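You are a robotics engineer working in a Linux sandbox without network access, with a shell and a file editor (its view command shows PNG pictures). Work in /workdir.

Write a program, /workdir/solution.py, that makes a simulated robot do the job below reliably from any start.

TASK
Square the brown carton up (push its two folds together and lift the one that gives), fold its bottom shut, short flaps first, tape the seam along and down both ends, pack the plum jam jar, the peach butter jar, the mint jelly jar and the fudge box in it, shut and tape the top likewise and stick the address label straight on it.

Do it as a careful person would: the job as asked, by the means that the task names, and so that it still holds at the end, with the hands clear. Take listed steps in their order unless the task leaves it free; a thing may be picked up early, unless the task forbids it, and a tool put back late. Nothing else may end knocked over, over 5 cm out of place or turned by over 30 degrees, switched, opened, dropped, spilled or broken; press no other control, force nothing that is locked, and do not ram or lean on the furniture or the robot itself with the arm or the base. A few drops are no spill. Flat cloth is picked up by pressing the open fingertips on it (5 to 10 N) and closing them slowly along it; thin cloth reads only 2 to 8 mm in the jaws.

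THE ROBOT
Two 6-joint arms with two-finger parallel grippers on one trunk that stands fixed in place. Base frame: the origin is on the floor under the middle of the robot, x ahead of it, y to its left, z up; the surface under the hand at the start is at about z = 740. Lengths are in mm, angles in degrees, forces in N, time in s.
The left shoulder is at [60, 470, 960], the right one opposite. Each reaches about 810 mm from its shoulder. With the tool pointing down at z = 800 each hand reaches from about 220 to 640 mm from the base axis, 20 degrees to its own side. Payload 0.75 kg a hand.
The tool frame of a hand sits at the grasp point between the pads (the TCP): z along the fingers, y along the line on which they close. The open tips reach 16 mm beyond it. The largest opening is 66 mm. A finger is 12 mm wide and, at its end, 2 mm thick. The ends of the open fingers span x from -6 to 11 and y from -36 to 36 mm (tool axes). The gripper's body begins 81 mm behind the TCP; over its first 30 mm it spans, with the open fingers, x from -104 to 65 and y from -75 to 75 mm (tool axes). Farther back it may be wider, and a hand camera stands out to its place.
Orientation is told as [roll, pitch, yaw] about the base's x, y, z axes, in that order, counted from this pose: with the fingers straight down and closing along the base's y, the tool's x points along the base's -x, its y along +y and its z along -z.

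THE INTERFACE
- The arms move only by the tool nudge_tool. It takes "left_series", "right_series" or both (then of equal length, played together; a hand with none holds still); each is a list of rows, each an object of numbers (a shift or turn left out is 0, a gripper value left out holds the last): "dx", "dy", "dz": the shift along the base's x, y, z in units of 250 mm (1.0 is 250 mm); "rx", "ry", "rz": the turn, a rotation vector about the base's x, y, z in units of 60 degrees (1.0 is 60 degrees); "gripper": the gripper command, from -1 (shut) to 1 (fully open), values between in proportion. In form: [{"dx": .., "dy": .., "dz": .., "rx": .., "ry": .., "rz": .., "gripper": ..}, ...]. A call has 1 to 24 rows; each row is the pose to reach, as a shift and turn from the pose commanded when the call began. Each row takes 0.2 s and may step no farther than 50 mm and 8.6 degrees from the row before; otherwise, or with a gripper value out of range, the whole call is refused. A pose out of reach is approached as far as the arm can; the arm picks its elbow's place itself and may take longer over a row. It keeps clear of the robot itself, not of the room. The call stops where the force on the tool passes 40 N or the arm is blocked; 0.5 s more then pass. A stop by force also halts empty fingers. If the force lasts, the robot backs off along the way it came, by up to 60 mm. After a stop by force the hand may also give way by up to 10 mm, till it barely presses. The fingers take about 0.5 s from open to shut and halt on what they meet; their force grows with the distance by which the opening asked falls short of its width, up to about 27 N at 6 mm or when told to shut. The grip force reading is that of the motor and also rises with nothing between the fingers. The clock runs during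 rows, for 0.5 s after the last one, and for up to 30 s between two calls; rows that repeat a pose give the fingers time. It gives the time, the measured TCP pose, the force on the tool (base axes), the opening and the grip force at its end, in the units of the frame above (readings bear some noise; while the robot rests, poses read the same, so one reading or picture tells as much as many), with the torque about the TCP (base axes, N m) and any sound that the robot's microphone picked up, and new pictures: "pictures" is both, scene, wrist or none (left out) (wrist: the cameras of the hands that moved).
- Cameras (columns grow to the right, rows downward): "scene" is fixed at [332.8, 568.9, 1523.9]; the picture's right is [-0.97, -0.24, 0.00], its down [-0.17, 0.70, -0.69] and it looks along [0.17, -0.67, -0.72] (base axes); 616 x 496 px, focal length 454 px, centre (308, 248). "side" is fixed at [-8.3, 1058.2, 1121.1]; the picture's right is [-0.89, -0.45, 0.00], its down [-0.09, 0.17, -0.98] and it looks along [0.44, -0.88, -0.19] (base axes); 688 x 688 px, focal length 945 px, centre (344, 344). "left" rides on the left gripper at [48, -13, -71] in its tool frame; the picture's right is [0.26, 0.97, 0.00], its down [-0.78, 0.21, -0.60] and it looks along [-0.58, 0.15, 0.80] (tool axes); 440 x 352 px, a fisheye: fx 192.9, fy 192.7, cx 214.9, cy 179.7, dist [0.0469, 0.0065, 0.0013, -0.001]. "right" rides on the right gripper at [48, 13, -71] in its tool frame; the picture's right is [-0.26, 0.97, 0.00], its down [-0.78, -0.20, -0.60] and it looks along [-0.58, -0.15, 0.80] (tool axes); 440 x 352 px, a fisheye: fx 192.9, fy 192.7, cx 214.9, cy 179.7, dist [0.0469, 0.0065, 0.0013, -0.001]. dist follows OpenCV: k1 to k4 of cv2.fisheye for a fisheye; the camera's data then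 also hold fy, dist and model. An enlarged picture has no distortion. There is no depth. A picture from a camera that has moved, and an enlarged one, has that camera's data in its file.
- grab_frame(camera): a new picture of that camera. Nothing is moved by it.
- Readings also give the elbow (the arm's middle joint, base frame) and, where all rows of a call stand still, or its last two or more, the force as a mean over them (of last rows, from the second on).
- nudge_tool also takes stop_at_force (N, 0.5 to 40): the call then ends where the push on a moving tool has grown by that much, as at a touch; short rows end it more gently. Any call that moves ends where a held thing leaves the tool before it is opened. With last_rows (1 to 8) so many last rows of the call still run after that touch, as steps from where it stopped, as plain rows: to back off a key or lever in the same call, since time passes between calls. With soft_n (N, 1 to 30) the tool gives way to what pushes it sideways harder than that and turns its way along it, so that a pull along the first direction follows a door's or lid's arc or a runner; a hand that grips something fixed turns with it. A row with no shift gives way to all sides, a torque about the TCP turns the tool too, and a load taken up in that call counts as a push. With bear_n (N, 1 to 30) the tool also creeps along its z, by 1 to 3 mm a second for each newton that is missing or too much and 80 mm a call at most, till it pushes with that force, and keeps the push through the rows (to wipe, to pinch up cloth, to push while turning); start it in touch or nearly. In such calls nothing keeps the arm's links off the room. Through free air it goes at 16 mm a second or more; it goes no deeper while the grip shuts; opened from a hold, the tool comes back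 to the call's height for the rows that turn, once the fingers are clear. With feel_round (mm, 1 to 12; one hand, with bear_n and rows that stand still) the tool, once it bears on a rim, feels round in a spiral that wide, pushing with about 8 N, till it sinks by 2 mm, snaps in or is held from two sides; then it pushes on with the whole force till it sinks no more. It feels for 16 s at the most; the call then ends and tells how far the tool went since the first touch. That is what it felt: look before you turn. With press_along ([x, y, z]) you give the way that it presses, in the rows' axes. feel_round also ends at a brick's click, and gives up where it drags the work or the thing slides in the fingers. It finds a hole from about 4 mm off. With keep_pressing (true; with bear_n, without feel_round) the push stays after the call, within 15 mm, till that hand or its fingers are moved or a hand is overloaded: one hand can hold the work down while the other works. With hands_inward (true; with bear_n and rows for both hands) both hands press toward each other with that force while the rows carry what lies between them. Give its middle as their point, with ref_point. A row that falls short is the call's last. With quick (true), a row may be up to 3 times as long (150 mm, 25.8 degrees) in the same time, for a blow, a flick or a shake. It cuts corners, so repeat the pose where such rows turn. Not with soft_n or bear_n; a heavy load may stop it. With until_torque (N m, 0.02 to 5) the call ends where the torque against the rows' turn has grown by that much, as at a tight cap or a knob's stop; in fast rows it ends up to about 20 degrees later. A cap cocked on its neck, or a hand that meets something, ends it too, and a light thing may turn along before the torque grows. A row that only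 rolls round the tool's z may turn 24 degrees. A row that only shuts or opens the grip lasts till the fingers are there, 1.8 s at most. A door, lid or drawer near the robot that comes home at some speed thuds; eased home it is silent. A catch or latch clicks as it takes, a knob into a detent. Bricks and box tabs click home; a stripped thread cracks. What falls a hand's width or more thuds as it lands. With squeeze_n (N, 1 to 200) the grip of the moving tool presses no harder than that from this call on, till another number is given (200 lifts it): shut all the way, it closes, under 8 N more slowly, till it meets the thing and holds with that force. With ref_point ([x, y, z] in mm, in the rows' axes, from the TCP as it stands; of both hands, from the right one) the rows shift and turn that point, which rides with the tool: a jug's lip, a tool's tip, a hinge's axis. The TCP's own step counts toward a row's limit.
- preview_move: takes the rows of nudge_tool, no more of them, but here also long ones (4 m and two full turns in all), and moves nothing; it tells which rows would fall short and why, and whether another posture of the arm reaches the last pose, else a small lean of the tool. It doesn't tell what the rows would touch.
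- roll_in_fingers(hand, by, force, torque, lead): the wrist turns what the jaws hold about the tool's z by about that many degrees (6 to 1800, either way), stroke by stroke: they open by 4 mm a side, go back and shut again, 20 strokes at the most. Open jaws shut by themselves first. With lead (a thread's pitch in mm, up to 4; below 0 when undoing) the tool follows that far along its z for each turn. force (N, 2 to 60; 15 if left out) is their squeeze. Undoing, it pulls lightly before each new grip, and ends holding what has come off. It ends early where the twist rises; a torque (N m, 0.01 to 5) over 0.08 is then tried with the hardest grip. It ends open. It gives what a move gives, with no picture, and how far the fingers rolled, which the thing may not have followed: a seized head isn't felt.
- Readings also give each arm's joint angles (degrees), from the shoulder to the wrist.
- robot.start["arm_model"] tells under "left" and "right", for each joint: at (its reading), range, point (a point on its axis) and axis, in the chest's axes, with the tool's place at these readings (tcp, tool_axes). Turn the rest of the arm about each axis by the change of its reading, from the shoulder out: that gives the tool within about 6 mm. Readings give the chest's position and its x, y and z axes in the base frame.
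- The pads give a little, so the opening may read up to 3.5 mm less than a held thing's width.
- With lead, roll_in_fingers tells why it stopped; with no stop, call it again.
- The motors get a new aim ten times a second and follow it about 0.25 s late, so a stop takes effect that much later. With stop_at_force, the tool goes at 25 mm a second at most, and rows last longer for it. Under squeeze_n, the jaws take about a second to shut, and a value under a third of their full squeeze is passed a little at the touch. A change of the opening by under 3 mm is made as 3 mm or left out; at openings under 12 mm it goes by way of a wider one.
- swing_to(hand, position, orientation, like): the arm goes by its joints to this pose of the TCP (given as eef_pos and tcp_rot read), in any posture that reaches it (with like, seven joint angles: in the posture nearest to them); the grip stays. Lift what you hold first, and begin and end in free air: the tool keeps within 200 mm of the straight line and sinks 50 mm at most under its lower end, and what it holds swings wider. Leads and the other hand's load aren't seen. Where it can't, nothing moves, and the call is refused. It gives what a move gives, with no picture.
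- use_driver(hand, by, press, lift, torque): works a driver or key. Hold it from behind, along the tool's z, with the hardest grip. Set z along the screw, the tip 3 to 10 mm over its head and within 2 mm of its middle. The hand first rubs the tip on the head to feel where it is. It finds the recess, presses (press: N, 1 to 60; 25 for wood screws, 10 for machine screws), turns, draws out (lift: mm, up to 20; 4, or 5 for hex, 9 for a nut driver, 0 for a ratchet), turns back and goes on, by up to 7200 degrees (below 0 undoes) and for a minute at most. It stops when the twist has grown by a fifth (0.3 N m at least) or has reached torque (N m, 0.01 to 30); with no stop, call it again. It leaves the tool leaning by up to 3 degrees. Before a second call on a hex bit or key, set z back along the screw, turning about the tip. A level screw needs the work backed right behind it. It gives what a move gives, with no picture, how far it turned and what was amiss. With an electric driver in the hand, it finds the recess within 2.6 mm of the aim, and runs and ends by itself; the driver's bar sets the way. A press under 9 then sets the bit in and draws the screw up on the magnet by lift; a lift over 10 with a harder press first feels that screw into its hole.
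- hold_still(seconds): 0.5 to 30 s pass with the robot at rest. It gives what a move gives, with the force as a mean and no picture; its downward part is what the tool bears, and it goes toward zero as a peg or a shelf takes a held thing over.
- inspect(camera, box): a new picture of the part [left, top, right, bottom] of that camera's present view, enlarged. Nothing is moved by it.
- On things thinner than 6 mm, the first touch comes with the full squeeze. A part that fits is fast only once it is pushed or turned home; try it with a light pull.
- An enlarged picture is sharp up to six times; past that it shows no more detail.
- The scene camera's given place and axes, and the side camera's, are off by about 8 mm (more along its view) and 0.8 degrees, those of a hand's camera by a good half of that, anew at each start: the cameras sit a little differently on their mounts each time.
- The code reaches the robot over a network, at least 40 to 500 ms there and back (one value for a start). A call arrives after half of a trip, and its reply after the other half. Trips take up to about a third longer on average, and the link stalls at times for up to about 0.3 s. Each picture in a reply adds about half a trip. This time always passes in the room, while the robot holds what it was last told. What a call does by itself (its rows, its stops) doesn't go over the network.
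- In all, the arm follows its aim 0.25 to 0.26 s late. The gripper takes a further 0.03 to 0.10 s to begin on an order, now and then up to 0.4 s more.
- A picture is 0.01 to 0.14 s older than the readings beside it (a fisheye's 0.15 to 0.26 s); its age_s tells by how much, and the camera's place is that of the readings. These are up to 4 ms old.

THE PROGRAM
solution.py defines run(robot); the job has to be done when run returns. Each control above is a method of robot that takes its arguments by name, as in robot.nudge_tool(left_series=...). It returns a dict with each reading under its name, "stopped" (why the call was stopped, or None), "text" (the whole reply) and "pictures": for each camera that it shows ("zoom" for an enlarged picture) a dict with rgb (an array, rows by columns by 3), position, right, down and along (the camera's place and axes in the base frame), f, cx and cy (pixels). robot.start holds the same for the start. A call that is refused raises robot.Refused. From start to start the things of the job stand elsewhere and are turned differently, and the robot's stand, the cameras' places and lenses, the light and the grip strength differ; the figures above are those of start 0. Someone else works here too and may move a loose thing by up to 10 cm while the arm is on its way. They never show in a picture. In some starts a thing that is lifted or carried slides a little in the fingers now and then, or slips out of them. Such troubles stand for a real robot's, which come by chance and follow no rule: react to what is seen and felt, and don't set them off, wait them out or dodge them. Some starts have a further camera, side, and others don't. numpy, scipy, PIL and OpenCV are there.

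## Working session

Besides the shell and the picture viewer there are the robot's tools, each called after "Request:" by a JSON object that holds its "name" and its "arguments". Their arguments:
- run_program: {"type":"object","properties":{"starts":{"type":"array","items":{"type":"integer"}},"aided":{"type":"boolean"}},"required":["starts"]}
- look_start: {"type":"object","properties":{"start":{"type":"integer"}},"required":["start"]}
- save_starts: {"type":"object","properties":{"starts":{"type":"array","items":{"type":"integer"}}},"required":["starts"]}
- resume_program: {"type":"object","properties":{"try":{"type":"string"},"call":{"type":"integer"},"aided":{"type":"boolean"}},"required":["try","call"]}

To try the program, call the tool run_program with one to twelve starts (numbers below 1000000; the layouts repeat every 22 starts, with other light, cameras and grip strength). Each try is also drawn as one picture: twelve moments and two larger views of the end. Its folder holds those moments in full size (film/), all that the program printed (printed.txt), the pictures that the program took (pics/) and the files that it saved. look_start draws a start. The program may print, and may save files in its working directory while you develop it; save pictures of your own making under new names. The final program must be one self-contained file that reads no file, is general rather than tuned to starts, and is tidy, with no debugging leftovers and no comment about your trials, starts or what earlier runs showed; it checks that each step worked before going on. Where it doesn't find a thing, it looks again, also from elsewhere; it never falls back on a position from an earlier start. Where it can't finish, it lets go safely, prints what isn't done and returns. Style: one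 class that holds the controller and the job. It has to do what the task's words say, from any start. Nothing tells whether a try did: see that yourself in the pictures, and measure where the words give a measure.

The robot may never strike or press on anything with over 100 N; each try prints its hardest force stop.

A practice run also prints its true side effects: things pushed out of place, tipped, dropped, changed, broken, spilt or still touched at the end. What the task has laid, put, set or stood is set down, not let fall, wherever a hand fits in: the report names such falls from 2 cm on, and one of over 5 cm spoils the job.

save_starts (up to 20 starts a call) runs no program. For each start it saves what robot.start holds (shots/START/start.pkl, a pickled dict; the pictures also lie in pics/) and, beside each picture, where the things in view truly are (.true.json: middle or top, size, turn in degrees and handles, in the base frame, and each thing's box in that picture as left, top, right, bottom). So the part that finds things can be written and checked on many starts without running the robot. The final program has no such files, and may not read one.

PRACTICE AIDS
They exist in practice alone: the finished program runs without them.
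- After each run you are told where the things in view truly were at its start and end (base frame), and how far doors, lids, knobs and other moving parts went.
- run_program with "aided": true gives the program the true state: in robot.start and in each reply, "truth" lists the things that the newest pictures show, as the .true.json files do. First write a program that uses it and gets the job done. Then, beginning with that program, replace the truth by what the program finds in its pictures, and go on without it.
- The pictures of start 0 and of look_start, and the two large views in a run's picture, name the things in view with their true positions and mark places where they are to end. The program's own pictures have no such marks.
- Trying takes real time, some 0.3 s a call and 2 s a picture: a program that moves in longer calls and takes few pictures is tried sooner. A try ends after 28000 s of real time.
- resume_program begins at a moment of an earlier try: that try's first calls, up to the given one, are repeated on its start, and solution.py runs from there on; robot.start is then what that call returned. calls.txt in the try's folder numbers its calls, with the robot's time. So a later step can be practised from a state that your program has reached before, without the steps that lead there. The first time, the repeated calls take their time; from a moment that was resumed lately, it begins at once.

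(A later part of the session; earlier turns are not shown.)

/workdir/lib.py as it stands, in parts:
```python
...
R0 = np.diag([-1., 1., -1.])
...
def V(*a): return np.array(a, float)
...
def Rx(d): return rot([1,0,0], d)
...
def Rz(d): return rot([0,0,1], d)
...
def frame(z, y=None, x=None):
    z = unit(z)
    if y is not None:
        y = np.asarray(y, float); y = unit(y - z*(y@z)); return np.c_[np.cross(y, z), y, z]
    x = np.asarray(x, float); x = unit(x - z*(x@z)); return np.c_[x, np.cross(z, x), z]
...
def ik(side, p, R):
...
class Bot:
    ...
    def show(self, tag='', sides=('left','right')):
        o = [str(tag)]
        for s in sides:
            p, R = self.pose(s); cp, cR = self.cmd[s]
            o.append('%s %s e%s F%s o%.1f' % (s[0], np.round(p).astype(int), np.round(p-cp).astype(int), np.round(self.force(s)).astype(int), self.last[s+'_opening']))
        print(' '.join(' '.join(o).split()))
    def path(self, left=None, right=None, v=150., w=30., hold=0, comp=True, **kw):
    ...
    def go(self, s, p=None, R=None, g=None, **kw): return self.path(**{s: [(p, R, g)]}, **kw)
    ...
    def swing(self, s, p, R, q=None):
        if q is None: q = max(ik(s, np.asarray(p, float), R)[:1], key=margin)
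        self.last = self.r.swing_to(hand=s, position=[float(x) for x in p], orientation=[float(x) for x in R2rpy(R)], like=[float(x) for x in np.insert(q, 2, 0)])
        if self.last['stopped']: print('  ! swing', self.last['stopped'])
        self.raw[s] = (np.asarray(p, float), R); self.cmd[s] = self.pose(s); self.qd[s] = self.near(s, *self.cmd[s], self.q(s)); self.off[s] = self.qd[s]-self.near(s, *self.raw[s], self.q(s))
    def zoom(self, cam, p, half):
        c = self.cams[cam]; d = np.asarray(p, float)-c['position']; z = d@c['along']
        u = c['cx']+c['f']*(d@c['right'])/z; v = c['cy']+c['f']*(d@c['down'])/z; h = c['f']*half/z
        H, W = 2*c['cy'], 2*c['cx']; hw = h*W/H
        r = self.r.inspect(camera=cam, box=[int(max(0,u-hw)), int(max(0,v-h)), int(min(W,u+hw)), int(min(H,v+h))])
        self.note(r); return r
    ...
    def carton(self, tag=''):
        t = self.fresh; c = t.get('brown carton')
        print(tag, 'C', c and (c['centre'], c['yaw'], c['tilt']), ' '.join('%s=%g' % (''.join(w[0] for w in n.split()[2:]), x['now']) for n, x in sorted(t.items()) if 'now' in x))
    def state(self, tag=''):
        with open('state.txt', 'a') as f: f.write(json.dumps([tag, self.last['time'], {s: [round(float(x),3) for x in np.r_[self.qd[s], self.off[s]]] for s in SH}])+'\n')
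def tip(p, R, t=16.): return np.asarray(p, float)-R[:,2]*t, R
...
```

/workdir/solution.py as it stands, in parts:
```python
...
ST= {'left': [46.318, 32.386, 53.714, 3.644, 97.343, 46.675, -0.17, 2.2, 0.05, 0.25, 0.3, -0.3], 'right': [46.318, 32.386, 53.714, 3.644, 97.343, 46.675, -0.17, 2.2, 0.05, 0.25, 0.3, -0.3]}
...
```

Request:
{"name": "resume_program", "arguments": {"try": "015_start2", "call": 60, "aided": true}}

```text
start 2: the program ran to its end; ended at 98 s after 16 calls; force stops 0; side effects: none; picture: runs/020_start2/film.png
truly, at the start (base frame, mm): brown carton middle [465.0, 82.0, 742.0], turned -90.0 degrees; plum jam jar middle [665.0, 209.0, 773.0], turned -21.0 degrees; brown carton inside top [423.0, 82.0, 816.0], turned -90.0 degrees; peach butter jar middle [664.0, 446.0, 773.0], turned -117.0 degrees; mint jelly jar middle [583.0, -393.0, 773.0], turned -55.0 degrees; fudge box middle [712.0, -365.0, 760.0], turned 94.0 degrees; address label middle [415.0, 380.0, 815.0], turned -90.0 degrees; brown carton left bottom flap middle [384.0, 110.0, 748.0], turned to 0.0 degrees (shut 90.0, open 0.0); label feeder middle [441.0, 380.0, 777.0], turned -90.0 degrees; brown carton left wall middle [465.0, 110.0, 748.0], turned to 2.0 degrees (shut 90.0, open 0.0); brown carton front bottom flap middle [380.0, 82.0, 742.0], turned to 0.0 degrees (shut 90.0, open 0.0); brown carton left top flap middle [546.0, 110.0, 748.0], turned to 0.0 degrees (shut 90.0, open 0.0); brown carton front top flap middle [550.0, 82.0, 742.0], turned to 0.0 degrees (shut 90.0, open 0.0); brown carton back bottom flap middle [380.0, -62.0, 751.0], turned to 0.0 degrees (shut 90.0, open 0.0); brown carton back wall middle [465.0, -62.0,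 751.0], turned to 178.0 degrees (shut 90.0, open 0.0); brown carton right bottom flap middle [384.0, -90.0, 744.0], turned to -0.0 degrees (shut 90.0, open 0.0)
truly, at the end (base frame, mm): brown carton middle [293.0, -25.0, 861.0], turned -101.0 degrees; plum jam jar middle [665.0, 209.0, 773.0], turned -21.0 degrees; brown carton inside top [365.0, -39.0, 904.0], turned -101.0 degrees; peach butter jar middle [664.0, 446.0, 773.0], turned -117.0 degrees; mint jelly jar middle [583.0, -393.0, 773.0], turned -55.0 degrees; fudge box middle [712.0, -365.0, 760.0], turned 94.0 degrees; address label middle [415.0, 380.0, 815.0], turned -90.0 degrees; brown carton left bottom flap middle [380.0, 29.0, 919.0], turned to 68.1 degrees (shut 90.0, open 0.0); brown carton right bottom flap middle [351.0, -107.0, 927.0], turned to 54.6 degrees (shut 90.0, open 0.0); brown carton left wall middle [386.0, 63.0, 861.0], turned to 91.7 degrees (shut 90.0, open 0.0); brown carton back bottom flap middle [438.0, -49.0, 947.0], turned to 1.5 degrees (shut 90.0, open 0.0); brown carton front bottom flap middle [293.0, -25.0, 947.0], turned to 1.4 degrees (shut 90.0, open 0.0); brown carton right wall middle [346.0, -137.0, 861.0], turned to 91.7 degrees (shut 90.0, open 0.0); brown carton back wall middle [439.0, -49.0, 861.0], turned to 88.3 degrees (shut 90.0, open 0.0); brown carton left top flap middle [386.0, 63.0, 780.0], turned to 0.0 degrees (shut 90.0, open 0.0); brown carton right top flap middle [346.0, -137.0, 780.0], turned to -0.0 degrees (shut 90.0, open 0.0)
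truly, parts that move: brown carton left bottom flap turns from 90 (shut) to 0 (open) degrees: 0 at the start, 0 to 114.8 on the way, 68.1 at the end; brown carton left wall turns from 90 (shut) to 0 (open) degrees: 2 at the start, 2 to 92.4 on the way, 91.7 at the end; brown carton front bottom flap turns from 90 (shut) to 0 (open) degrees: 0 at the start, -0.1 to 3.2 on the way, 1.4 at the end; brown carton left top flap turns from 90 (shut) to 0 (open) degrees: 0 at the start, 0 to 0 on the way, 0 at the end; brown carton front top flap turns from 90 (shut) to 0 (open) degrees: 0 at the start, 0 to 8.7 on the way, 8.7 at the end; brown carton back bottom flap turns from 90 (shut) to 0 (open) degrees: 0 at the start, -0.3 to 14.3 on the way, 1.5 at the end; brown carton back wall turns from 90 (shut) to 0 (open) degrees: 178 at the start, 87.5 to 178 on the way, 88.3 at the end; brown carton right bottom flap turns from 90 (shut) to 0 (open) degrees: -0 at the start, -1.4 to 103.3 on the way, 54.6 at the end
pushed l [ 397 161 1011] e[0 0 0] F[ 1 -1 -3] o16.4 r [ 380 -180 1046] e[ 0 -1 3] F[3 1 1] o15.4
 C ([323.0, -38.0, 861.0], -89.0, 90) bbf=0.5 bw=92.7 fbf=0.4 lbf=1.4 ltf=0 lw=87.3 rbf=-1.4 rtf=-0 rw=87.3
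[397.5 -41.  911. ]
short l [369 23 906] e[ 1 -3 5] F[ 2 -2 5] o16.4 r [ 369 -106 920] e[1 2 5] F[1 2 5] o15.4
 C ([322.0, -38.0, 861.0], -89.0, 90) bbf=-0.3 bw=92.7 fbf=-0.1 lbf=110.7 ltf=0 lw=87.3 rbf=96.3 rtf=-0 rw=87.3
straddle l [368 23 903] e[ 0 -3 2] F[ 1 -2 4] o16.4 r [ 451 -105 918] e[2 1 5] F[ 2 -1 7] o66.1
 C ([323.0, -33.0, 861.0], -90.0, 90) bbf=-0.3 bw=92.7 fbf=-0.1 ftf=1.5 lbf=112 ltf=0 lw=87.3 rbf=103.3 rw=87.3
tilt l [367 24 903] e[ 0 -3 1] F[0 0 4] o16.4 r [ 441 -106 933] e[ 2 -1 5] F[5 2 1] o66.1
 C ([312.0, -30.0, 861.0], -95.0, 90) bbf=5.9 bw=90.8 fbf=0.4 ftf=2.7 lbf=113.1 ltf=0 lw=89.2 rbf=96.8 rw=89.2
close l [367 24 902] e[ 0 -2 1] F[-1 1 4] o16.4 r [ 434 -106 935] e[ 7 -1 14] F[7 2 5] o40.9
 C ([305.0, -29.0, 861.0], -96.0, 90) bbf=14.3 bw=90.4 fbf=2.2 ftf=6.3 lbf=114 ltf=0 lw=89.6 rbf=84.9 rw=89.6
down l [366 23 902] e[-2 -3 1] F[-3 1 6] o16.1 r [ 408 -106 933] e[11 0 14] F[ 3 -2 8] o58.8
 C ([294.0, -28.0, 861.0], -101.0, 90) bbf=2.4 bw=87.5 fbf=3.2 ftf=8.7 lbf=114.8 ltf=0 lw=92.4 rbf=86.8 rw=92.5
free l [368 103 982] e[1 0 0] F[ 4 -3 0] o16.4 r [ 409 -155 1021] e[-1 0 2] F[4 4 0] o59.8
 C ([293.0, -25.0, 861.0], -101.0, 90) bbf=1.5 bw=88.3 fbf=1.4 lbf=68.1 ltf=0 lw=91.7 rbf=54.6 rtf=-0 rw=91.7
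```

```bash
cd /workdir && ./pv 20 3 400 2 7
```

```text
(no output)
```

View /workdir/view/a.jpg

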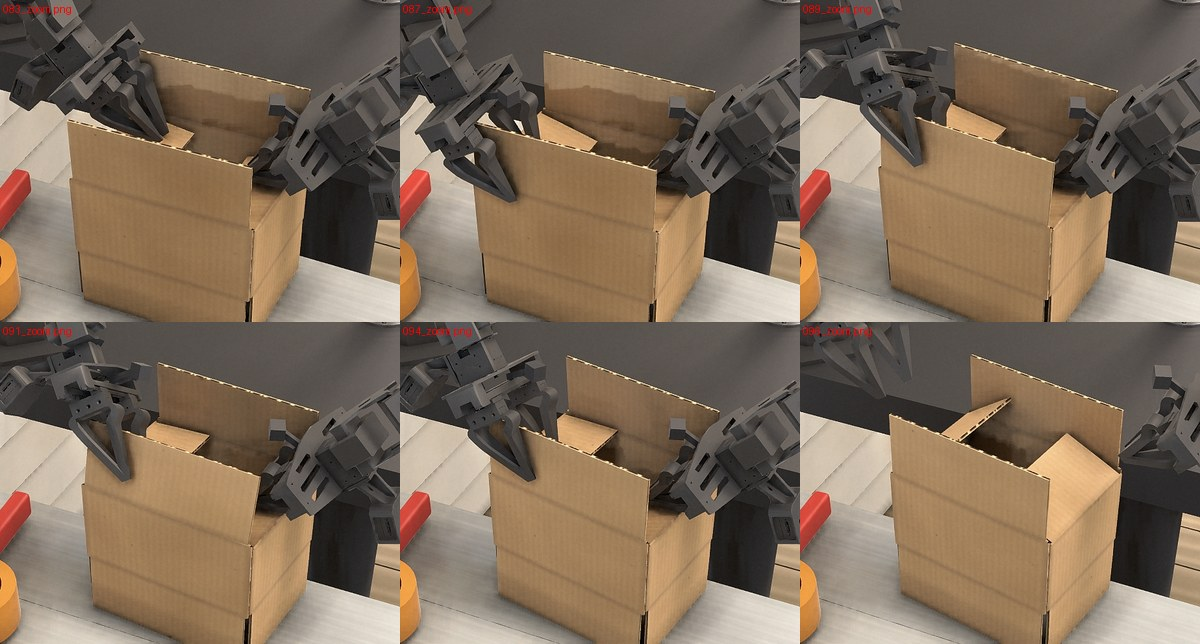

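```bash
cd /workdir
cat > exp/e9.py <<'E'
def RS(k,t): return Rx(-k*t)@frame(V(0,0,-1),x=V(0,-k,0))
def RY(k,t): return Rx(-k*t)@R0
def RF(p): return frame(V(math.cos(math.radians(p)),0,-math.sin(math.radians(p))),y=V(0,-1,0))
def cs(a): return math.cos(math.radians(a)),math.sin(math.radians(a))
def run(robot):
    b=Bot(robot,ST)
    C=V(397,13,911)
    def look(t): b.show(t); b.zoom('scene',C,170); b.carton()
    b.path(left=[tip((397,140,1000),RS(1,45))+(50,),tip((397,135,850),RS(1,60)),tip((397,65,830),RS(1,60)),tip((397,150,850),RS(1,60)),tip((397,150,1000),RS(1,45))+(0,)],
           right=[tip((380,-170,1030),RY(-1,35))+(0,)]*5,v=80); look('pushed')
    t=b.truth; C[:2]=(V(*t['brown carton left wall']['centre'])+t['brown carton right wall']['centre'])[:2]/2; print(C)
    def arc(a,k,r=46,out=0):
        c,n=cs(a); return V(0,k*(101.5-r*n+(3+out)*c),r*c+(3+out)*n-1)
    def way(L,**kw): b.path(**{s:[tip(C+arc(a,k,r,o)+V(10,0,0),RY(k,t)) for a,r,o,t in L] for s,k in (('left',1),('right',-1))},**kw)
    way([(0,46,30,35),(0,46,0,35),(25,46,0,35),(50,46,0,30),(75,42,0,25),(100,38,0,20),(120,35,0,15)],v=60); look(120)
    way([(135,35,0,12)],v=40); look(135)
    way([(150,35,0,8)],v=40); look(150)
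    way([(120,35,0,15),(90,40,0,20),(45,46,0,30)],v=60); look('rel')
    b.state('short')
E
./mk exp/e9.py 2 15 stood
```

```text
resume /workdir/runs/015_start2 60
```

Request:
{"name": "resume_program", "arguments": {"try": "015_start2", "call": 60, "aided": true}}

```text
start 2: the program ran to its end; ended at 89 s after 12 calls; force stops 0; side effects: none; picture: runs/021_start2/film.png
truly, at the start (base frame, mm): brown carton middle [465.0, 82.0, 742.0], turned -90.0 degrees; plum jam jar middle [665.0, 209.0, 773.0], turned -21.0 degrees; brown carton inside top [423.0, 82.0, 816.0], turned -90.0 degrees; peach butter jar middle [664.0, 446.0, 773.0], turned -117.0 degrees; mint jelly jar middle [583.0, -393.0, 773.0], turned -55.0 degrees; fudge box middle [712.0, -365.0, 760.0], turned 94.0 degrees; address label middle [415.0, 380.0, 815.0], turned -90.0 degrees; brown carton left bottom flap middle [384.0, 110.0, 748.0], turned to 0.0 degrees (shut 90.0, open 0.0); label feeder middle [441.0, 380.0, 777.0], turned -90.0 degrees; brown carton left wall middle [465.0, 110.0, 748.0], turned to 2.0 degrees (shut 90.0, open 0.0); brown carton front bottom flap middle [380.0, 82.0, 742.0], turned to 0.0 degrees (shut 90.0, open 0.0); brown carton left top flap middle [546.0, 110.0, 748.0], turned to 0.0 degrees (shut 90.0, open 0.0); brown carton front top flap middle [550.0, 82.0, 742.0], turned to 0.0 degrees (shut 90.0, open 0.0); brown carton back bottom flap middle [380.0, -62.0, 751.0], turned to 0.0 degrees (shut 90.0, open 0.0); brown carton back wall middle [465.0, -62.0, 751.0], turned to 178.0 degrees (shut 90.0, open 0.0); brown carton right bottom flap middle [384.0, -90.0, 744.0], turned to -0.0 degrees (shut 90.0, open 0.0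)
truly, at the end (base frame, mm): brown carton middle [324.0, -34.0, 861.0], turned -89.0 degrees; plum jam jar middle [665.0, 209.0, 773.0], turned -21.0 degrees; brown carton inside top [398.0, -33.0, 904.0], turned -89.0 degrees; peach butter jar middle [664.0, 446.0, 773.0], turned -117.0 degrees; mint jelly jar middle [583.0, -393.0, 773.0], turned -55.0 degrees; fudge box middle [712.0, -365.0, 760.0], turned 94.0 degrees; address label middle [415.0, 380.0, 815.0], turned -90.0 degrees; brown carton left bottom flap middle [396.0, 30.0, 917.0], turned to 72.3 degrees (shut 90.0, open 0.0); brown carton right bottom flap middle [401.0, -104.0, 920.0], turned to 67.7 degrees (shut 90.0, open 0.0); brown carton left wall middle [397.0, 65.0, 861.0], turned to 87.3 degrees (shut 90.0, open 0.0); brown carton right wall middle [400.0, -138.0, 861.0], turned to 87.3 degrees (shut 90.0, open 0.0); brown carton back bottom flap middle [472.0, -39.0, 947.0], turned to 0.4 degrees (shut 90.0, open 0.0); brown carton front bottom flap middle [324.0, -34.0, 947.0], turned to 0.4 degrees (shut 90.0, open 0.0); brown carton back wall middle [473.0, -39.0, 861.0], turned to 92.7 degrees (shut 90.0, open 0.0); brown carton left top flap middle [397.0, 65.0, 780.0], turned to 0.0 degrees (shut 90.0, open 0.0); brown carton right top flap middle [400.0, -138.0, 780.0], turned to -0.0 degrees (shut 90.0, open 0.0)
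truly, parts that move: brown carton left bottom flap turns from 90 (shut) to 0 (open) degrees: 0 at the start, 0 to 139.8 on the way, 72.3 at the end; brown carton left wall turns from 90 (shut) to 0 (open) degrees: 2 at the start, 2 to 89.5 on the way, 87.3 at the end; brown carton front bottom flap turns from 90 (shut) to 0 (open) degrees: 0 at the start, 0 to 0.4 on the way, 0.4 at the end; brown carton left top flap turns from 90 (shut) to 0 (open) degrees: 0 at the start, 0 to 0 on the way, 0 at the end; brown carton front top flap turns from 90 (shut) to 0 (open) degrees: 0 at the start, 0 to 1.4 on the way, 1.4 at the end; brown carton back bottom flap turns from 90 (shut) to 0 (open) degrees: 0 at the start, 0 to 0.5 on the way, 0.4 at the end; brown carton back wall turns from 90 (shut) to 0 (open) degrees: 178 at the start, 90.5 to 178 on the way, 92.7 at the end; brown carton right bottom flap turns from 90 (shut) to 0 (open) degrees: -0 at the start, -1.4 to 132.1 on the way, 67.7 at the end
pushed l [ 398 162 1011] e[0 0 0] F[ 1 -1 -3] o0.0 r [ 380 -181 1046] e[ 0 -2 3] F[3 2 0] o0.0
 C ([323.0, -38.0, 861.0], -89.0, 90) bbf=0.5 bw=92.7 fbf=0.4 lbf=1.4 ltf=0 lw=87.3 rbf=-1.4 rtf=-0 rw=87.3
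[397.5 -40.  911. ]
120 l [406 28 918] e[-1 -6 8] F[-3 1 3] o0.0 r [ 408 -108 917] e[0 6 7] F[-2 0 3] o0.0
 C ([323.0, -35.0, 861.0], -89.0, 90) bbf=0.4 bw=92.7 fbf=0.4 lbf=104.6 ltf=0 lw=87.3 rbf=101.8 rtf=-0 rw=87.3
135 l [406 32 908] e[-2 -6 5] F[-3 0 2] o0.0 r [ 407 -111 908] e[0 7 5] F[-3 0 2] o0.0
 C ([323.0, -35.0, 861.0], -89.0, 90) bbf=0.4 bw=92.6 fbf=0.4 lbf=123.6 ltf=0 lw=87.4 rbf=116.4 rtf=-0 rw=87.4
150 l [405 37 901] e[-2 -7 4] F[-5 1 1] o0.0 r [ 406 -117 902] e[-1 7 5] F[-3 1 2] o0.0
 C ([323.0, -35.0, 861.0], -89.0, 90) bbf=0.4 bw=92.6 fbf=0.4 lbf=139.8 ltf=0 lw=87.4 rbf=132.1 rtf=-0 rw=87.4
rel l [408 39 955] e[ 1 0 -4] F[ 6 -5 0] o0.0 r [ 409 -119 959] e[1 0 0] F[5 3 0] o0.0
 C ([324.0, -34.0, 861.0], -89.0, 90) bbf=0.4 bw=92.7 fbf=0.4 lbf=72.3 ltf=0 lw=87.3 rbf=67.7 rtf=-0 rw=87.3
```

```bash
cd /workdir && ./pv 21 4 380 2 5
```

```text
(no output)
```

View /workdir/view/a.jpg

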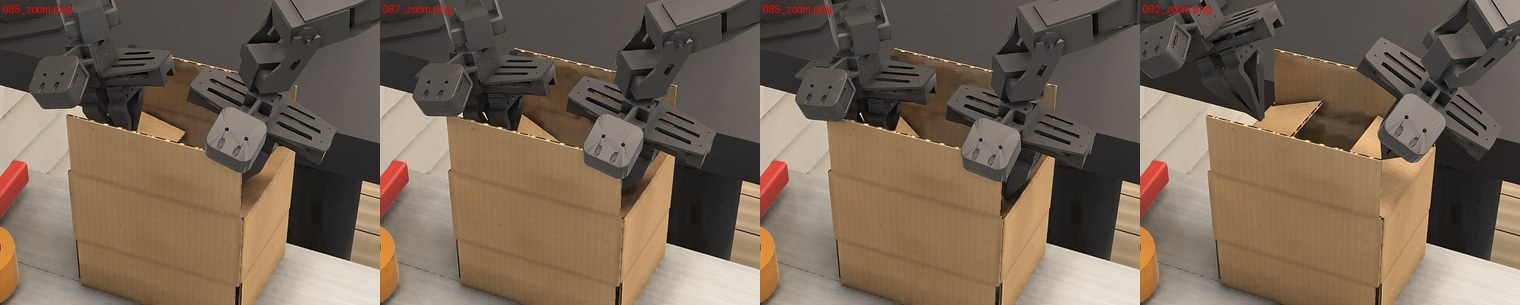

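```bash
cd /workdir
cat > exp/e9.py <<'E'
def RS(k,t): return Rx(-k*t)@frame(V(0,0,-1),x=V(0,-k,0))
def RY(k,t): return Rx(-k*t)@R0
def RF(p): return frame(V(math.cos(math.radians(p)),0,-math.sin(math.radians(p))),y=V(0,-1,0))
def cs(a): return math.cos(math.radians(a)),math.sin(math.radians(a))
K=(('left',1),('right',-1))
def run(robot):
    b=Bot(robot,ST)
    C=V(397,13,906)
    def look(t): b.show(t); b.zoom('scene',C,170); b.carton()
    b.path(left=[tip((397,140,1000),RS(1,45))+(50,),tip((397,135,850),RS(1,60)),tip((397,65,830),RS(1,60)),tip((397,150,850),RS(1,60)),tip((397,150,1000),RS(1,45))+(0,)],
           right=[tip((380,-170,1030),RY(-1,35))+(0,)]*5,v=80); look('pushed')
    t=b.truth; C[:2]=(V(*t['brown carton left wall']['centre'])+t['brown carton right wall']['centre'])[:2]/2; print(C)
    def arc(a,k,r=46,out=0):
        c,n=cs(a); return V(0,k*(101.5-r*n+(2+out)*c),r*c+(2+out)*n)
    def way(L,**kw): b.path(**{s:[tip(C+arc(a,k,r,o)+V(8,0,0)+RY(k,t)@V(0,k*g/2,0),RY(k,t))+(g,) for a,r,o,t,g in L] for s,k in K},**kw)
    way([(0,50,30,25,0),(0,50,0,25,0),(25,50,0,20,0),(50,46,0,10,30),(75,42,0,5,60),(100,38,0,5,60),(125,35,0,5,60)],v=60); look(125)
    for g in (30,16,8):
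        b.path(**{s:[tip(C+V(8,k*(104-g/2),-25),RY(k,5))+(g,)] for s,k in K},v=30,hold=1); look(g)
    b.path(**{s:[tip(C+V(8,k*85,-22),RY(k,5))+(60,),tip(C+V(8,k*85,50),RY(k,10))] for s,k in K},v=50); look('rel')
    b.state('short')
    def lng(L,**kw):
        o={}
        for s,k in K:
            o[s]=[]
            for a,r,out,dy in L:
                c,n=cs(a); o[s].append(tip(C+V(k*(74.5-r*n+(5+out)*c),k*dy,4+r*c+(3+out)*n),RS(k,45))+(0,))
        b.path(**o,**kw)
    lng([(0,100,0,100),(0,110,25,0),(0,55,25,0)])
    lng([(a,55,0,0) for a in (0,15,30)],v=50); look('30')
    lng([(45,52,0,0),(60,48,0,5)],v=50); look('60')
    lng([(a,45,0,10) for a in (75,90,97)],v=50); look('90')
    b.state('shut')
    lng([(60,48,0,10),(30,48,10,10),(20,100,10,60)],v=60); look('rel')
    b.state('long')
E
./mk exp/e9.py 2 15 stood
```

```text
resume /workdir/runs/015_start2 60
```

Request:
{"name": "resume_program", "arguments": {"try": "015_start2", "call": 60, "aided": true}}

```text
start 2: the program crashed; ended at 93 s after 14 calls; force stops 0; side effects: none; picture: runs/022_start2/film.png
truly, at the start (base frame, mm): brown carton middle [465.0, 82.0, 742.0], turned -90.0 degrees; plum jam jar middle [665.0, 209.0, 773.0], turned -21.0 degrees; brown carton inside top [423.0, 82.0, 816.0], turned -90.0 degrees; peach butter jar middle [664.0, 446.0, 773.0], turned -117.0 degrees; mint jelly jar middle [583.0, -393.0, 773.0], turned -55.0 degrees; fudge box middle [712.0, -365.0, 760.0], turned 94.0 degrees; address label middle [415.0, 380.0, 815.0], turned -90.0 degrees; brown carton left bottom flap middle [384.0, 110.0, 748.0], turned to 0.0 degrees (shut 90.0, open 0.0); label feeder middle [441.0, 380.0, 777.0], turned -90.0 degrees; brown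 carton left wall middle [465.0, 110.0, 748.0], turned to 2.0 degrees (shut 90.0, open 0.0); brown carton front bottom flap middle [380.0, 82.0, 742.0], turned to 0.0 degrees (shut 90.0, open 0.0); brown carton left top flap middle [546.0, 110.0, 748.0], turned to 0.0 degrees (shut 90.0, open 0.0); brown carton front top flap middle [550.0, 82.0, 742.0], turned to 0.0 degrees (shut 90.0, open 0.0); brown carton back bottom flap middle [380.0, -62.0, 751.0], turned to 0.0 degrees (shut 90.0, open 0.0); brown carton back wall middle [465.0, -62.0, 751.0], turned to 178.0 degrees (shut 90.0, open 0.0); brown carton right bottom flap middle [384.0, -90.0, 744.0], turned to -0.0 degrees (shut 90.0, open 0.0)
truly, at the end (base frame, mm): brown carton middle [327.0, -33.0, 861.0], turned -87.0 degrees; plum jam jar middle [665.0, 209.0, 773.0], turned -21.0 degrees; brown carton inside top [402.0, -30.0, 904.0], turned -87.0 degrees; peach butter jar middle [664.0, 446.0, 773.0], turned -117.0 degrees; mint jelly jar middle [583.0, -393.0, 773.0], turned -55.0 degrees; fudge box middle [712.0, -365.0, 760.0], turned 94.0 degrees; address label middle [415.0, 380.0, 815.0], turned -90.0 degrees; brown carton left bottom flap middle [398.0, 33.0, 904.0], turned to 92.0 degrees (shut 90.0, open 0.0); brown carton right bottom flap middle [406.0, -97.0, 904.0], turned to 93.3 degrees (shut 90.0, open 0.0); brown carton left wall middle [397.0, 70.0, 861.0], turned to 88.2 degrees (shut 90.0, open 0.0); brown carton back bottom flap middle [476.0, -31.0, 947.0], turned to 0.5 degrees (shut 90.0, open 0.0); brown carton front bottom flap middle [328.0, -33.0, 947.0], turned to 0.4 degrees (shut 90.0, open 0.0); brown carton right wall middle [407.0, -134.0, 861.0], turned to 88.2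 degrees (shut 90.0, open 0.0); brown carton back wall middle [476.0, -31.0, 861.0], turned to 91.8 degrees (shut 90.0, open 0.0); brown carton left top flap middle [397.0, 70.0, 780.0], turned to 0.0 degrees (shut 90.0, open 0.0); brown carton right top flap middle [406.0, -134.0, 780.0], turned to -0.0 degrees (shut 90.0, open 0.0)
truly, parts that move: brown carton left bottom flap turns from 90 (shut) to 0 (open) degrees: 0 at the start, 0 to 166.1 on the way, 92 at the end; brown carton left wall turns from 90 (shut) to 0 (open) degrees: 2 at the start, 2 to 89.5 on the way, 88.2 at the end; brown carton front bottom flap turns from 90 (shut) to 0 (open) degrees: 0 at the start, 0 to 0.4 on the way, 0.4 at the end; brown carton left top flap turns from 90 (shut) to 0 (open) degrees: 0 at the start, 0 to 0 on the way, 0 at the end; brown carton front top flap turns from 90 (shut) to 0 (open) degrees: 0 at the start, 0 to 1.4 on the way, 1.4 at the end; brown carton back bottom flap turns from 90 (shut) to 0 (open) degrees: 0 at the start, 0 to 0.5 on the way, 0.5 at the end; brown carton back wall turns from 90 (shut) to 0 (open) degrees: 178 at the start, 90.5 to 178 on the way, 91.8 at the end; brown carton right bottom flap turns from 90 (shut) to 0 (open) degrees: -0 at the start, -1.4 to 171 on the way, 93.3 at the end
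pushed l [ 398 162 1011] e[0 0 0] F[ 1 -1 -3] o0.0 r [ 380 -181 1046] e[ 0 -2 3] F[3 2 0] o0.0
 C ([323.0, -38.0, 861.0], -89.0, 90) bbf=0.5 bw=92.7 fbf=0.4 lbf=1.4 ltf=0 lw=87.3 rbf=-1.4 rtf=-0 rw=87.3
[397.5 -40.  906. ]
125 l [405 55 909] e[-1 -8 8] F[ 7 -11 5] o61.2 r [ 404 -137 907] e[-2 6 6] F[3 5 3] o60.5
 C ([324.0, -47.0, 861.0], -90.0, 90) bbf=0.5 bw=91.4 fbf=0.4 lbf=122.3 ltf=0 lw=88.6 rbf=106.7 rtf=-0 rw=88.6
30 l [406 48 902] e[ 0 -2 5] F[-4 4 4] o30.4 r [ 409 -131 903] e[ 4 -1 6] F[-5 -7 6] o30.1
 C ([328.0, -39.0, 861.0], -88.0, 90) bbf=0.5 bw=91.4 fbf=0.4 lbf=132.5 ltf=0 lw=88.6 rbf=124.9 rtf=-0 rw=88.6
  ! ['stopped in row 3 (right hand): the held thing left the tool; the commanded pose is now the measured one']
16 l [406 54 901] e[0 0 0] F[-1 0 -1] o15.0 r [ 408 -137 903] e[0 0 0] F[1 0 3] o14.3
 C ([328.0, -38.0, 861.0], -88.0, 90) bbf=0.5 bw=90.8 fbf=0.4 lbf=152.5 ltf=0 lw=89.2 rbf=149.5 rtf=-0 rw=89.2
  ! ['stopped in row 3 (right hand): the held thing left the tool; the commanded pose is now the measured one']
8 l [406 58 899] e[0 0 0] F[0 0 1] o9.4 r [ 406 -139 891] e[0 0 0] F[2 2 2] o8.0
 C ([328.0, -37.0, 861.0], -88.0, 90) bbf=0.5 bw=90.8 fbf=0.4 lbf=166 ltf=0 lw=89.2 rbf=171 rtf=-0 rw=89.2
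rel l [404 47 959] e[ -1 -1 -13] F[ 0 1 -3] o60.2 r [ 408 -125 980] e[3 3 9] F[ 0 1 -3] o60.5
 C ([327.0, -33.0, 861.0], -87.0, 90) bbf=0.5 bw=91.8 fbf=0.4 lbf=92 ltf=0 lw=88.2 rbf=93.3 rtf=-0 rw=88.2
Traceback (most recent call last):
  File "solution.py", line 179, in run
    lng([(0,100,0,100),(0,110,25,0),(0,55,25,0)])
    ~~~^^^^^^^^^^^^^^^^^^^^^^^^^^^^^^^^^^^^^^^^^^
  File "solution.py", line 178, in lng
    b.path(**o,**kw)
    ~~~~~~^^^^^^^^^^
  File "solution.py", line 83, in path
    q = self.near(s, *mix(cur[s], tg[s], i/n), st[s][0]); dq = q-st[s][0]
  File "solution.py", line 58, in near
    if not sol: raise RuntimeError('unreachable %s %s %s' % (s, p, R[:,2]))
                ^^^^^^^^^^^^^^^^^^^^^^^^^^^^^^^^^^^^^^^^^^^^^^^^^^^^^^^^^^^
RuntimeError: unreachable left [ 502.   -28.7 1031.3] [ 0.  -0.7 -0.7]
```

```bash
cd /workdir && ./pv 22 4 350 3 10
```

```text
(no output)
```

View /workdir/view/a.jpg

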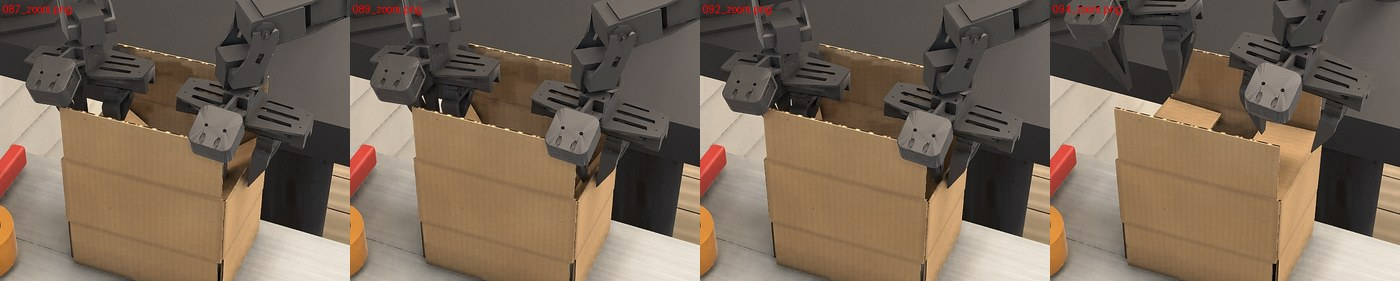

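```bash
cd /workdir
sed -n '1,/^K=/p' exp/e9.py > exp/common.py
cat > exp/e10.py <<'E'
def run(robot):
    b=Bot(robot,ST)
    C=V(402,-32,910); Y=Rz(3)
    def look(t): b.show(t); b.zoom('scene',C,170); b.carton()
    def at(s,k,a,r,out,dy):
        c,n=cs(a); return tip(C+Y@V(k*(74.5-r*n+(5+out)*c),k*dy,r*c+(3+out)*n),Y@RS(k,50))+(0,)
    def lng(L,**kw): b.path(**{s:[at(s,k,*x) for x in L] for s,k in K},**kw)
    b.path(**{s:[(b.cmd[s][0]+V(0,k*70,20),None)] for s,k in K})
    lng([(0,70,0,150),(0,58,30,130),(0,55,25,0)],w=45)
    lng([(a,55,0,0) for a in (0,15,30)],v=50); look('30')
    lng([(45,52,0,0),(60,48,0,5)],v=50); look('60')
    lng([(a,45,0,10) for a in (75,90,97)],v=50); look('90')
    b.state('shut')
    lng([(60,48,0,10),(30,48,10,10),(20,80,10,100)],v=60); look('rel')
    b.state('long')
    b.path(left=[tip(C+Y@V(0,90,100),Y@RS(1,50)),tip(C+Y@V(10,0,90),Y@RF(35))],right=[tip(C+V(0,-200,100),RS(-1,30)),tip(V(400,-290,1000),R0)],w=45); look('over')
    b.go('left',*tip(C+Y@V(30,0,52),Y@RF(25)),v=50); look('touch')
    b.go('left',*tip(C+Y@V(18,0,0),Y@RF(28)),v=50); look('hold')
    b.state('hold')
E
sed -i 's|^cat \$1 >> solution.py|cat exp/common.py $1 >> solution.py|' mk; ./mk exp/e10.py 2 22 short; python3 - <<'E'
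exec(open('/workdir/lib.py').read()); exec(open('/workdir/exp/common.py').read())
print(ik('left',*tip(V(420,-32,910),RF(28))), RF(28)[:,0])
E
```

```text
[array([ 71.3,  45. ,  68.3, -69.1,  63.6, -76.3]), array([ 71.3,  45. ,  68.3, 110.9, -63.6, 103.7])] [0.5 0.  0.9]resume /workdir/runs/022_start2 73
```

Request:
{"name": "resume_program", "arguments": {"try": "022_start2", "call": 73, "aided": true}}

```text
start 2: the program ran to its end; ended at 115 s after 17 calls; force stops 0; side effects: parcel back bottom is still touched; picture: runs/023_start2/film.png
truly, at the start (base frame, mm): brown carton middle [465.0, 82.0, 742.0], turned -90.0 degrees; plum jam jar middle [665.0, 209.0, 773.0], turned -21.0 degrees; brown carton inside top [423.0, 82.0, 816.0], turned -90.0 degrees; peach butter jar middle [664.0, 446.0, 773.0], turned -117.0 degrees; mint jelly jar middle [583.0, -393.0, 773.0], turned -55.0 degrees; fudge box middle [712.0, -365.0, 760.0], turned 94.0 degrees; address label middle [415.0, 380.0, 815.0], turned -90.0 degrees; brown carton left bottom flap middle [384.0, 110.0, 748.0], turned to 0.0 degrees (shut 90.0, open 0.0); label feeder middle [441.0, 380.0, 777.0], turned -90.0 degrees; brown carton left wall middle [465.0, 110.0, 748.0], turned to 2.0 degrees (shut 90.0, open 0.0); brown carton front bottom flap middle [380.0, 82.0, 742.0], turned to 0.0 degrees (shut 90.0, open 0.0); brown carton left top flap middle [546.0, 110.0, 748.0], turned to 0.0 degrees (shut 90.0, open 0.0); brown carton front top flap middle [550.0, 82.0, 742.0], turned to 0.0 degrees (shut 90.0, open 0.0); brown carton back bottom flap middle [380.0, -62.0, 751.0], turned to 0.0 degrees (shut 90.0, open 0.0); brown carton back wall middle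 [465.0, -62.0, 751.0], turned to 178.0 degrees (shut 90.0, open 0.0); brown carton right bottom flap middle [384.0, -90.0, 744.0], turned to -0.0 degrees (shut 90.0, open 0.0)
truly, at the end (base frame, mm): brown carton middle [332.0, -57.0, 862.0], turned -69.0 degrees; plum jam jar middle [665.0, 209.0, 773.0], turned -21.0 degrees; brown carton inside top [401.0, -30.0, 904.0], turned -69.0 degrees; peach butter jar middle [664.0, 446.0, 773.0], turned -117.0 degrees; mint jelly jar middle [583.0, -393.0, 773.0], turned -55.0 degrees; fudge box middle [712.0, -365.0, 760.0], turned 94.0 degrees; address label middle [415.0, 380.0, 815.0], turned -90.0 degrees; brown carton left bottom flap middle [377.0, 27.0, 905.0], turned to 91.7 degrees (shut 90.0, open 0.0); brown carton back bottom flap middle [441.0, -22.0, 925.0], turned to 64.8 degrees (shut 90.0, open 0.0); brown carton front bottom flap middle [353.0, -49.0, 938.0], turned to 38.7 degrees (shut 90.0, open 0.0); brown carton left wall middle [366.0, 62.0, 861.0], turned to 87.3 degrees (shut 90.0, open 0.0); brown carton back wall middle [473.0, -10.0, 861.0], turned to 92.7 degrees (shut 90.0, open 0.0); brown carton right bottom flap middle [427.0, -94.0, 904.0], turned to 93.1 degrees (shut 90.0, open 0.0); brown carton left top flap middle [366.0, 62.0, 780.0], turned to -0.0 degrees (shut 90.0, open 0.0); brown carton right wall middle [438.0, -129.0, 861.0], turned to 87.3 degrees (shut 90.0, open 0.0); brown carton back top flap middle [470.0, -11.0, 776.0], turned to 3.8 degrees (shut 90.0, open 0.0)
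truly, parts that move: brown carton left bottom flap turns from 90 (shut) to 0 (open) degrees: 0 at the start, 0 to 166.1 on the way, 91.7 at the end; brown carton left wall turns from 90 (shut) to 0 (open) degrees: 2 at the start, 2 to 89.5 on the way, 87.3 at the end; brown carton front bottom flap turns from 90 (shut) to 0 (open) degrees: 0 at the start, 0 to 84.9 on the way, 38.7 at the end; brown carton left top flap turns from 90 (shut) to 0 (open) degrees: 0 at the start, 0 to 0 on the way, -0 at the end; brown carton front top flap turns from 90 (shut) to 0 (open) degrees: 0 at the start, 0 to 8.5 on the way, 8.4 at the end; brown carton back bottom flap turns from 90 (shut) to 0 (open) degrees: 0 at the start, 0 to 67.6 on the way, 64.8 at the end; brown carton back wall turns from 90 (shut) to 0 (open) degrees: 178 at the start, 90.5 to 178 on the way, 92.7 at the end; brown carton right bottom flap turns from 90 (shut) to 0 (open) degrees: -0 at the start, -1.4 to 171 on the way, 93.1 at the end
30 l [466 -8 959] e[ 13 9 -10] F[12 -3 1] o0.0 r [349 -43 979] e[-3 4 10] F[-8 -6 2] o0.0
 C ([317.0, -42.0, 861.0], -78.0, 90) bbf=14.7 btf=0.1 bw=92.7 fbf=31.2 ftf=1.4 lbf=91.9 lw=87.3 rbf=93.3 rw=87.3
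60 l [446 -10 953] e[10 3 6] F[11 -4 7] o0.0 r [366 -46 961] e[-2 5 14] F[-3 0 6] o0.0
 C ([312.0, -43.0, 861.0], -77.0, 90) bbf=32.2 btf=-1.9 bw=92.1 fbf=57.1 ftf=4.8 lbf=91.9 lw=87.9 rbf=93.3 rw=87.9
90 l [443 -8 942] e[13 0 24] F[ 4 5 21] o0.0 r [377 -52 934] e[ 3 4 16] F[-2 0 8] o0.0
 C ([304.0, -46.0, 861.0], -76.0, 90) bbf=35 btf=-2.1 bw=92.7 fbf=84.9 ftf=8.4 lbf=91.9 lw=87.3 rbf=93.3 rw=87.3
rel l [455 82 989] e[ -2 -2 -11] F[ 6 -3 0] o0.0 r [ 348 -146 1011] e[ 2 2 11] F[4 2 0] o0.0
 C ([288.0, -53.0, 861.0], -76.0, 90) bbf=14.8 btf=-1.3 bw=92.7 fbf=39.4 lbf=91.8 lw=87.3 rbf=93.3 rtf=-0 rw=87.3
  ! ['left hand out of reach, approached as far as the arm can: row 13 (row 13: joint 6 at its end (1 is at the shoulder); short by 4.0 mm and 3.0 degrees)']
  ! ['left hand out of reach, approached as far as the arm can: row 1 (row 1: joint 6 at its end (1 is at the shoulder); short by 5.0 mm and 4.0 degrees)']
over l [ 399 29 1008] e[ 0 62 -1] F[-3 4 -1] o0.0 r [ 404 -260 1030] e[ 4 30 14] F[-4 -2 -2] o0.0
 C ([288.0, -53.0, 861.0], -76.0, 90) bbf=14.8 btf=-1.3 bw=92.7 fbf=39.4 lbf=91.8 ltf=0 lw=87.3 rbf=93.3 rw=87.3
  ! ['left hand out of reach, approached as far as the arm can: row 4 (row 4: joint 6 at its end (1 is at the shoulder); short by 9.0 mm and 2.0 degrees)']
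touch l [417 30 997] e[-1 61 28] F[-2 1 9] o0.0 r [ 404 -260 1030] e[ 4 30 14] F[-4 -2 -2] o0.0
 C ([295.0, -52.0, 865.0], -76.0, 92) bbf=15.2 btf=1 bw=92.7 fbf=39.4 lbf=91.8 ltf=0 lw=87.3 rbf=93.3 rw=87.3
  ! ["left hand out of reach, approached as far as the arm can: row 5 (row 5: the arm can't take that pose from this posture; short by 5.0 mm and 0.0 degrees)"]
hold l [404 25 957] e[-2 57 39] F[-1 -1 6] o0.0 r [ 404 -260 1030] e[ 4 30 14] F[-3 -2 0] o0.0
 C ([331.0, -57.0, 861.0], -69.0, 90) bbf=64.3 btf=3.9 bw=92.7 fbf=38.7 lbf=91.7 ltf=-0 lw=87.3 rbf=93.1 rw=87.3
```

```bash
cd /workdir && ./pv 23 4 350 1 8
```

```text
(no output)
```

View /workdir/view/a.jpg

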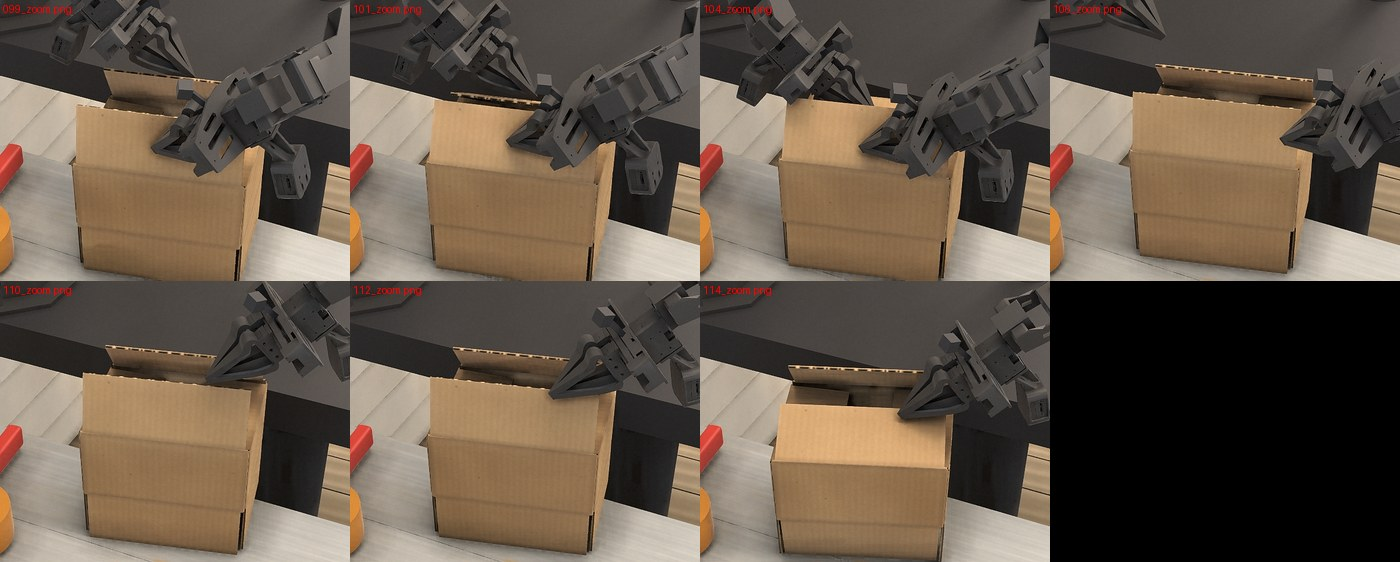

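```bash
cd /workdir
cat > exp/e10.py <<'E'
def run(robot):
    b=Bot(robot,ST)
    C=V(402,-32,910); Y=Rz(3)
    def look(t): b.show(t); b.zoom('scene',C,170); b.carton()
    def at(s,k,a,r,out,dy):
        c,n=cs(a); return tip(C+Y@V(k*(74.5-r*n+(8+out)*c),k*dy,r*c+(3+out)*n),Y@RY(k,40))+(0,)
    def lng(L,**kw): b.path(**{s:[at(s,k,*x) for x in L] for s,k in K},**kw)
    b.path(**{s:[(b.cmd[s][0]+V(0,k*70,25),None,0)] for s,k in K})
    lng([(0,70,-40,150),(0,58,30,130),(0,55,25,0)],w=45)
    lng([(a,55,0,0) for a in (0,15,30)],v=50); look('30')
    lng([(45,52,0,0),(60,48,0,0)],v=50); look('60')
    lng([(a,45,0,0) for a in (75,90,97)],v=50); look('90')
    b.state('shut')
    lng([(60,48,0,0),(30,48,10,0),(30,80,20,120)],v=60); look('rel')
    b.state('long')
    b.swing('right',V(385,-290,950),Rz(186)@R0)
    b.swing('left',*tip(C+Y@V(0,0,130),Y@RF(30))); look('over')
    b.go('left',*tip(C+Y@V(36,0,56),Y@RF(22)),v=50); look('touch')
    b.go('left',*tip(C+Y@V(18,0,-2),Y@RF(25)),v=50); look('hold')
    b.state('hold')
E
./mk exp/e10.py 2 22 short; python3 - <<'E'
exec(open('/workdir/lib.py').read()); exec(open('/workdir/exp/common.py').read())
print(ik('right',V(385,-290,950),Rz(186)@R0), ik('left',*tip(V(510,-32,965),RY(1,40))))
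E
```

```text
[array([  29. ,    5.8,  104.2,    0. ,   70. , -157. ]), array([  29. ,    5.8,  104.2, -180. ,  -70. ,   23. ])] [array([38.9, 56.8, 22.6, 31.1, 75.2, 37.7]), array([  38.9,   56.8,   22.6, -148.9,  -75.2, -142.3])]resume /workdir/runs/022_start2 73
```

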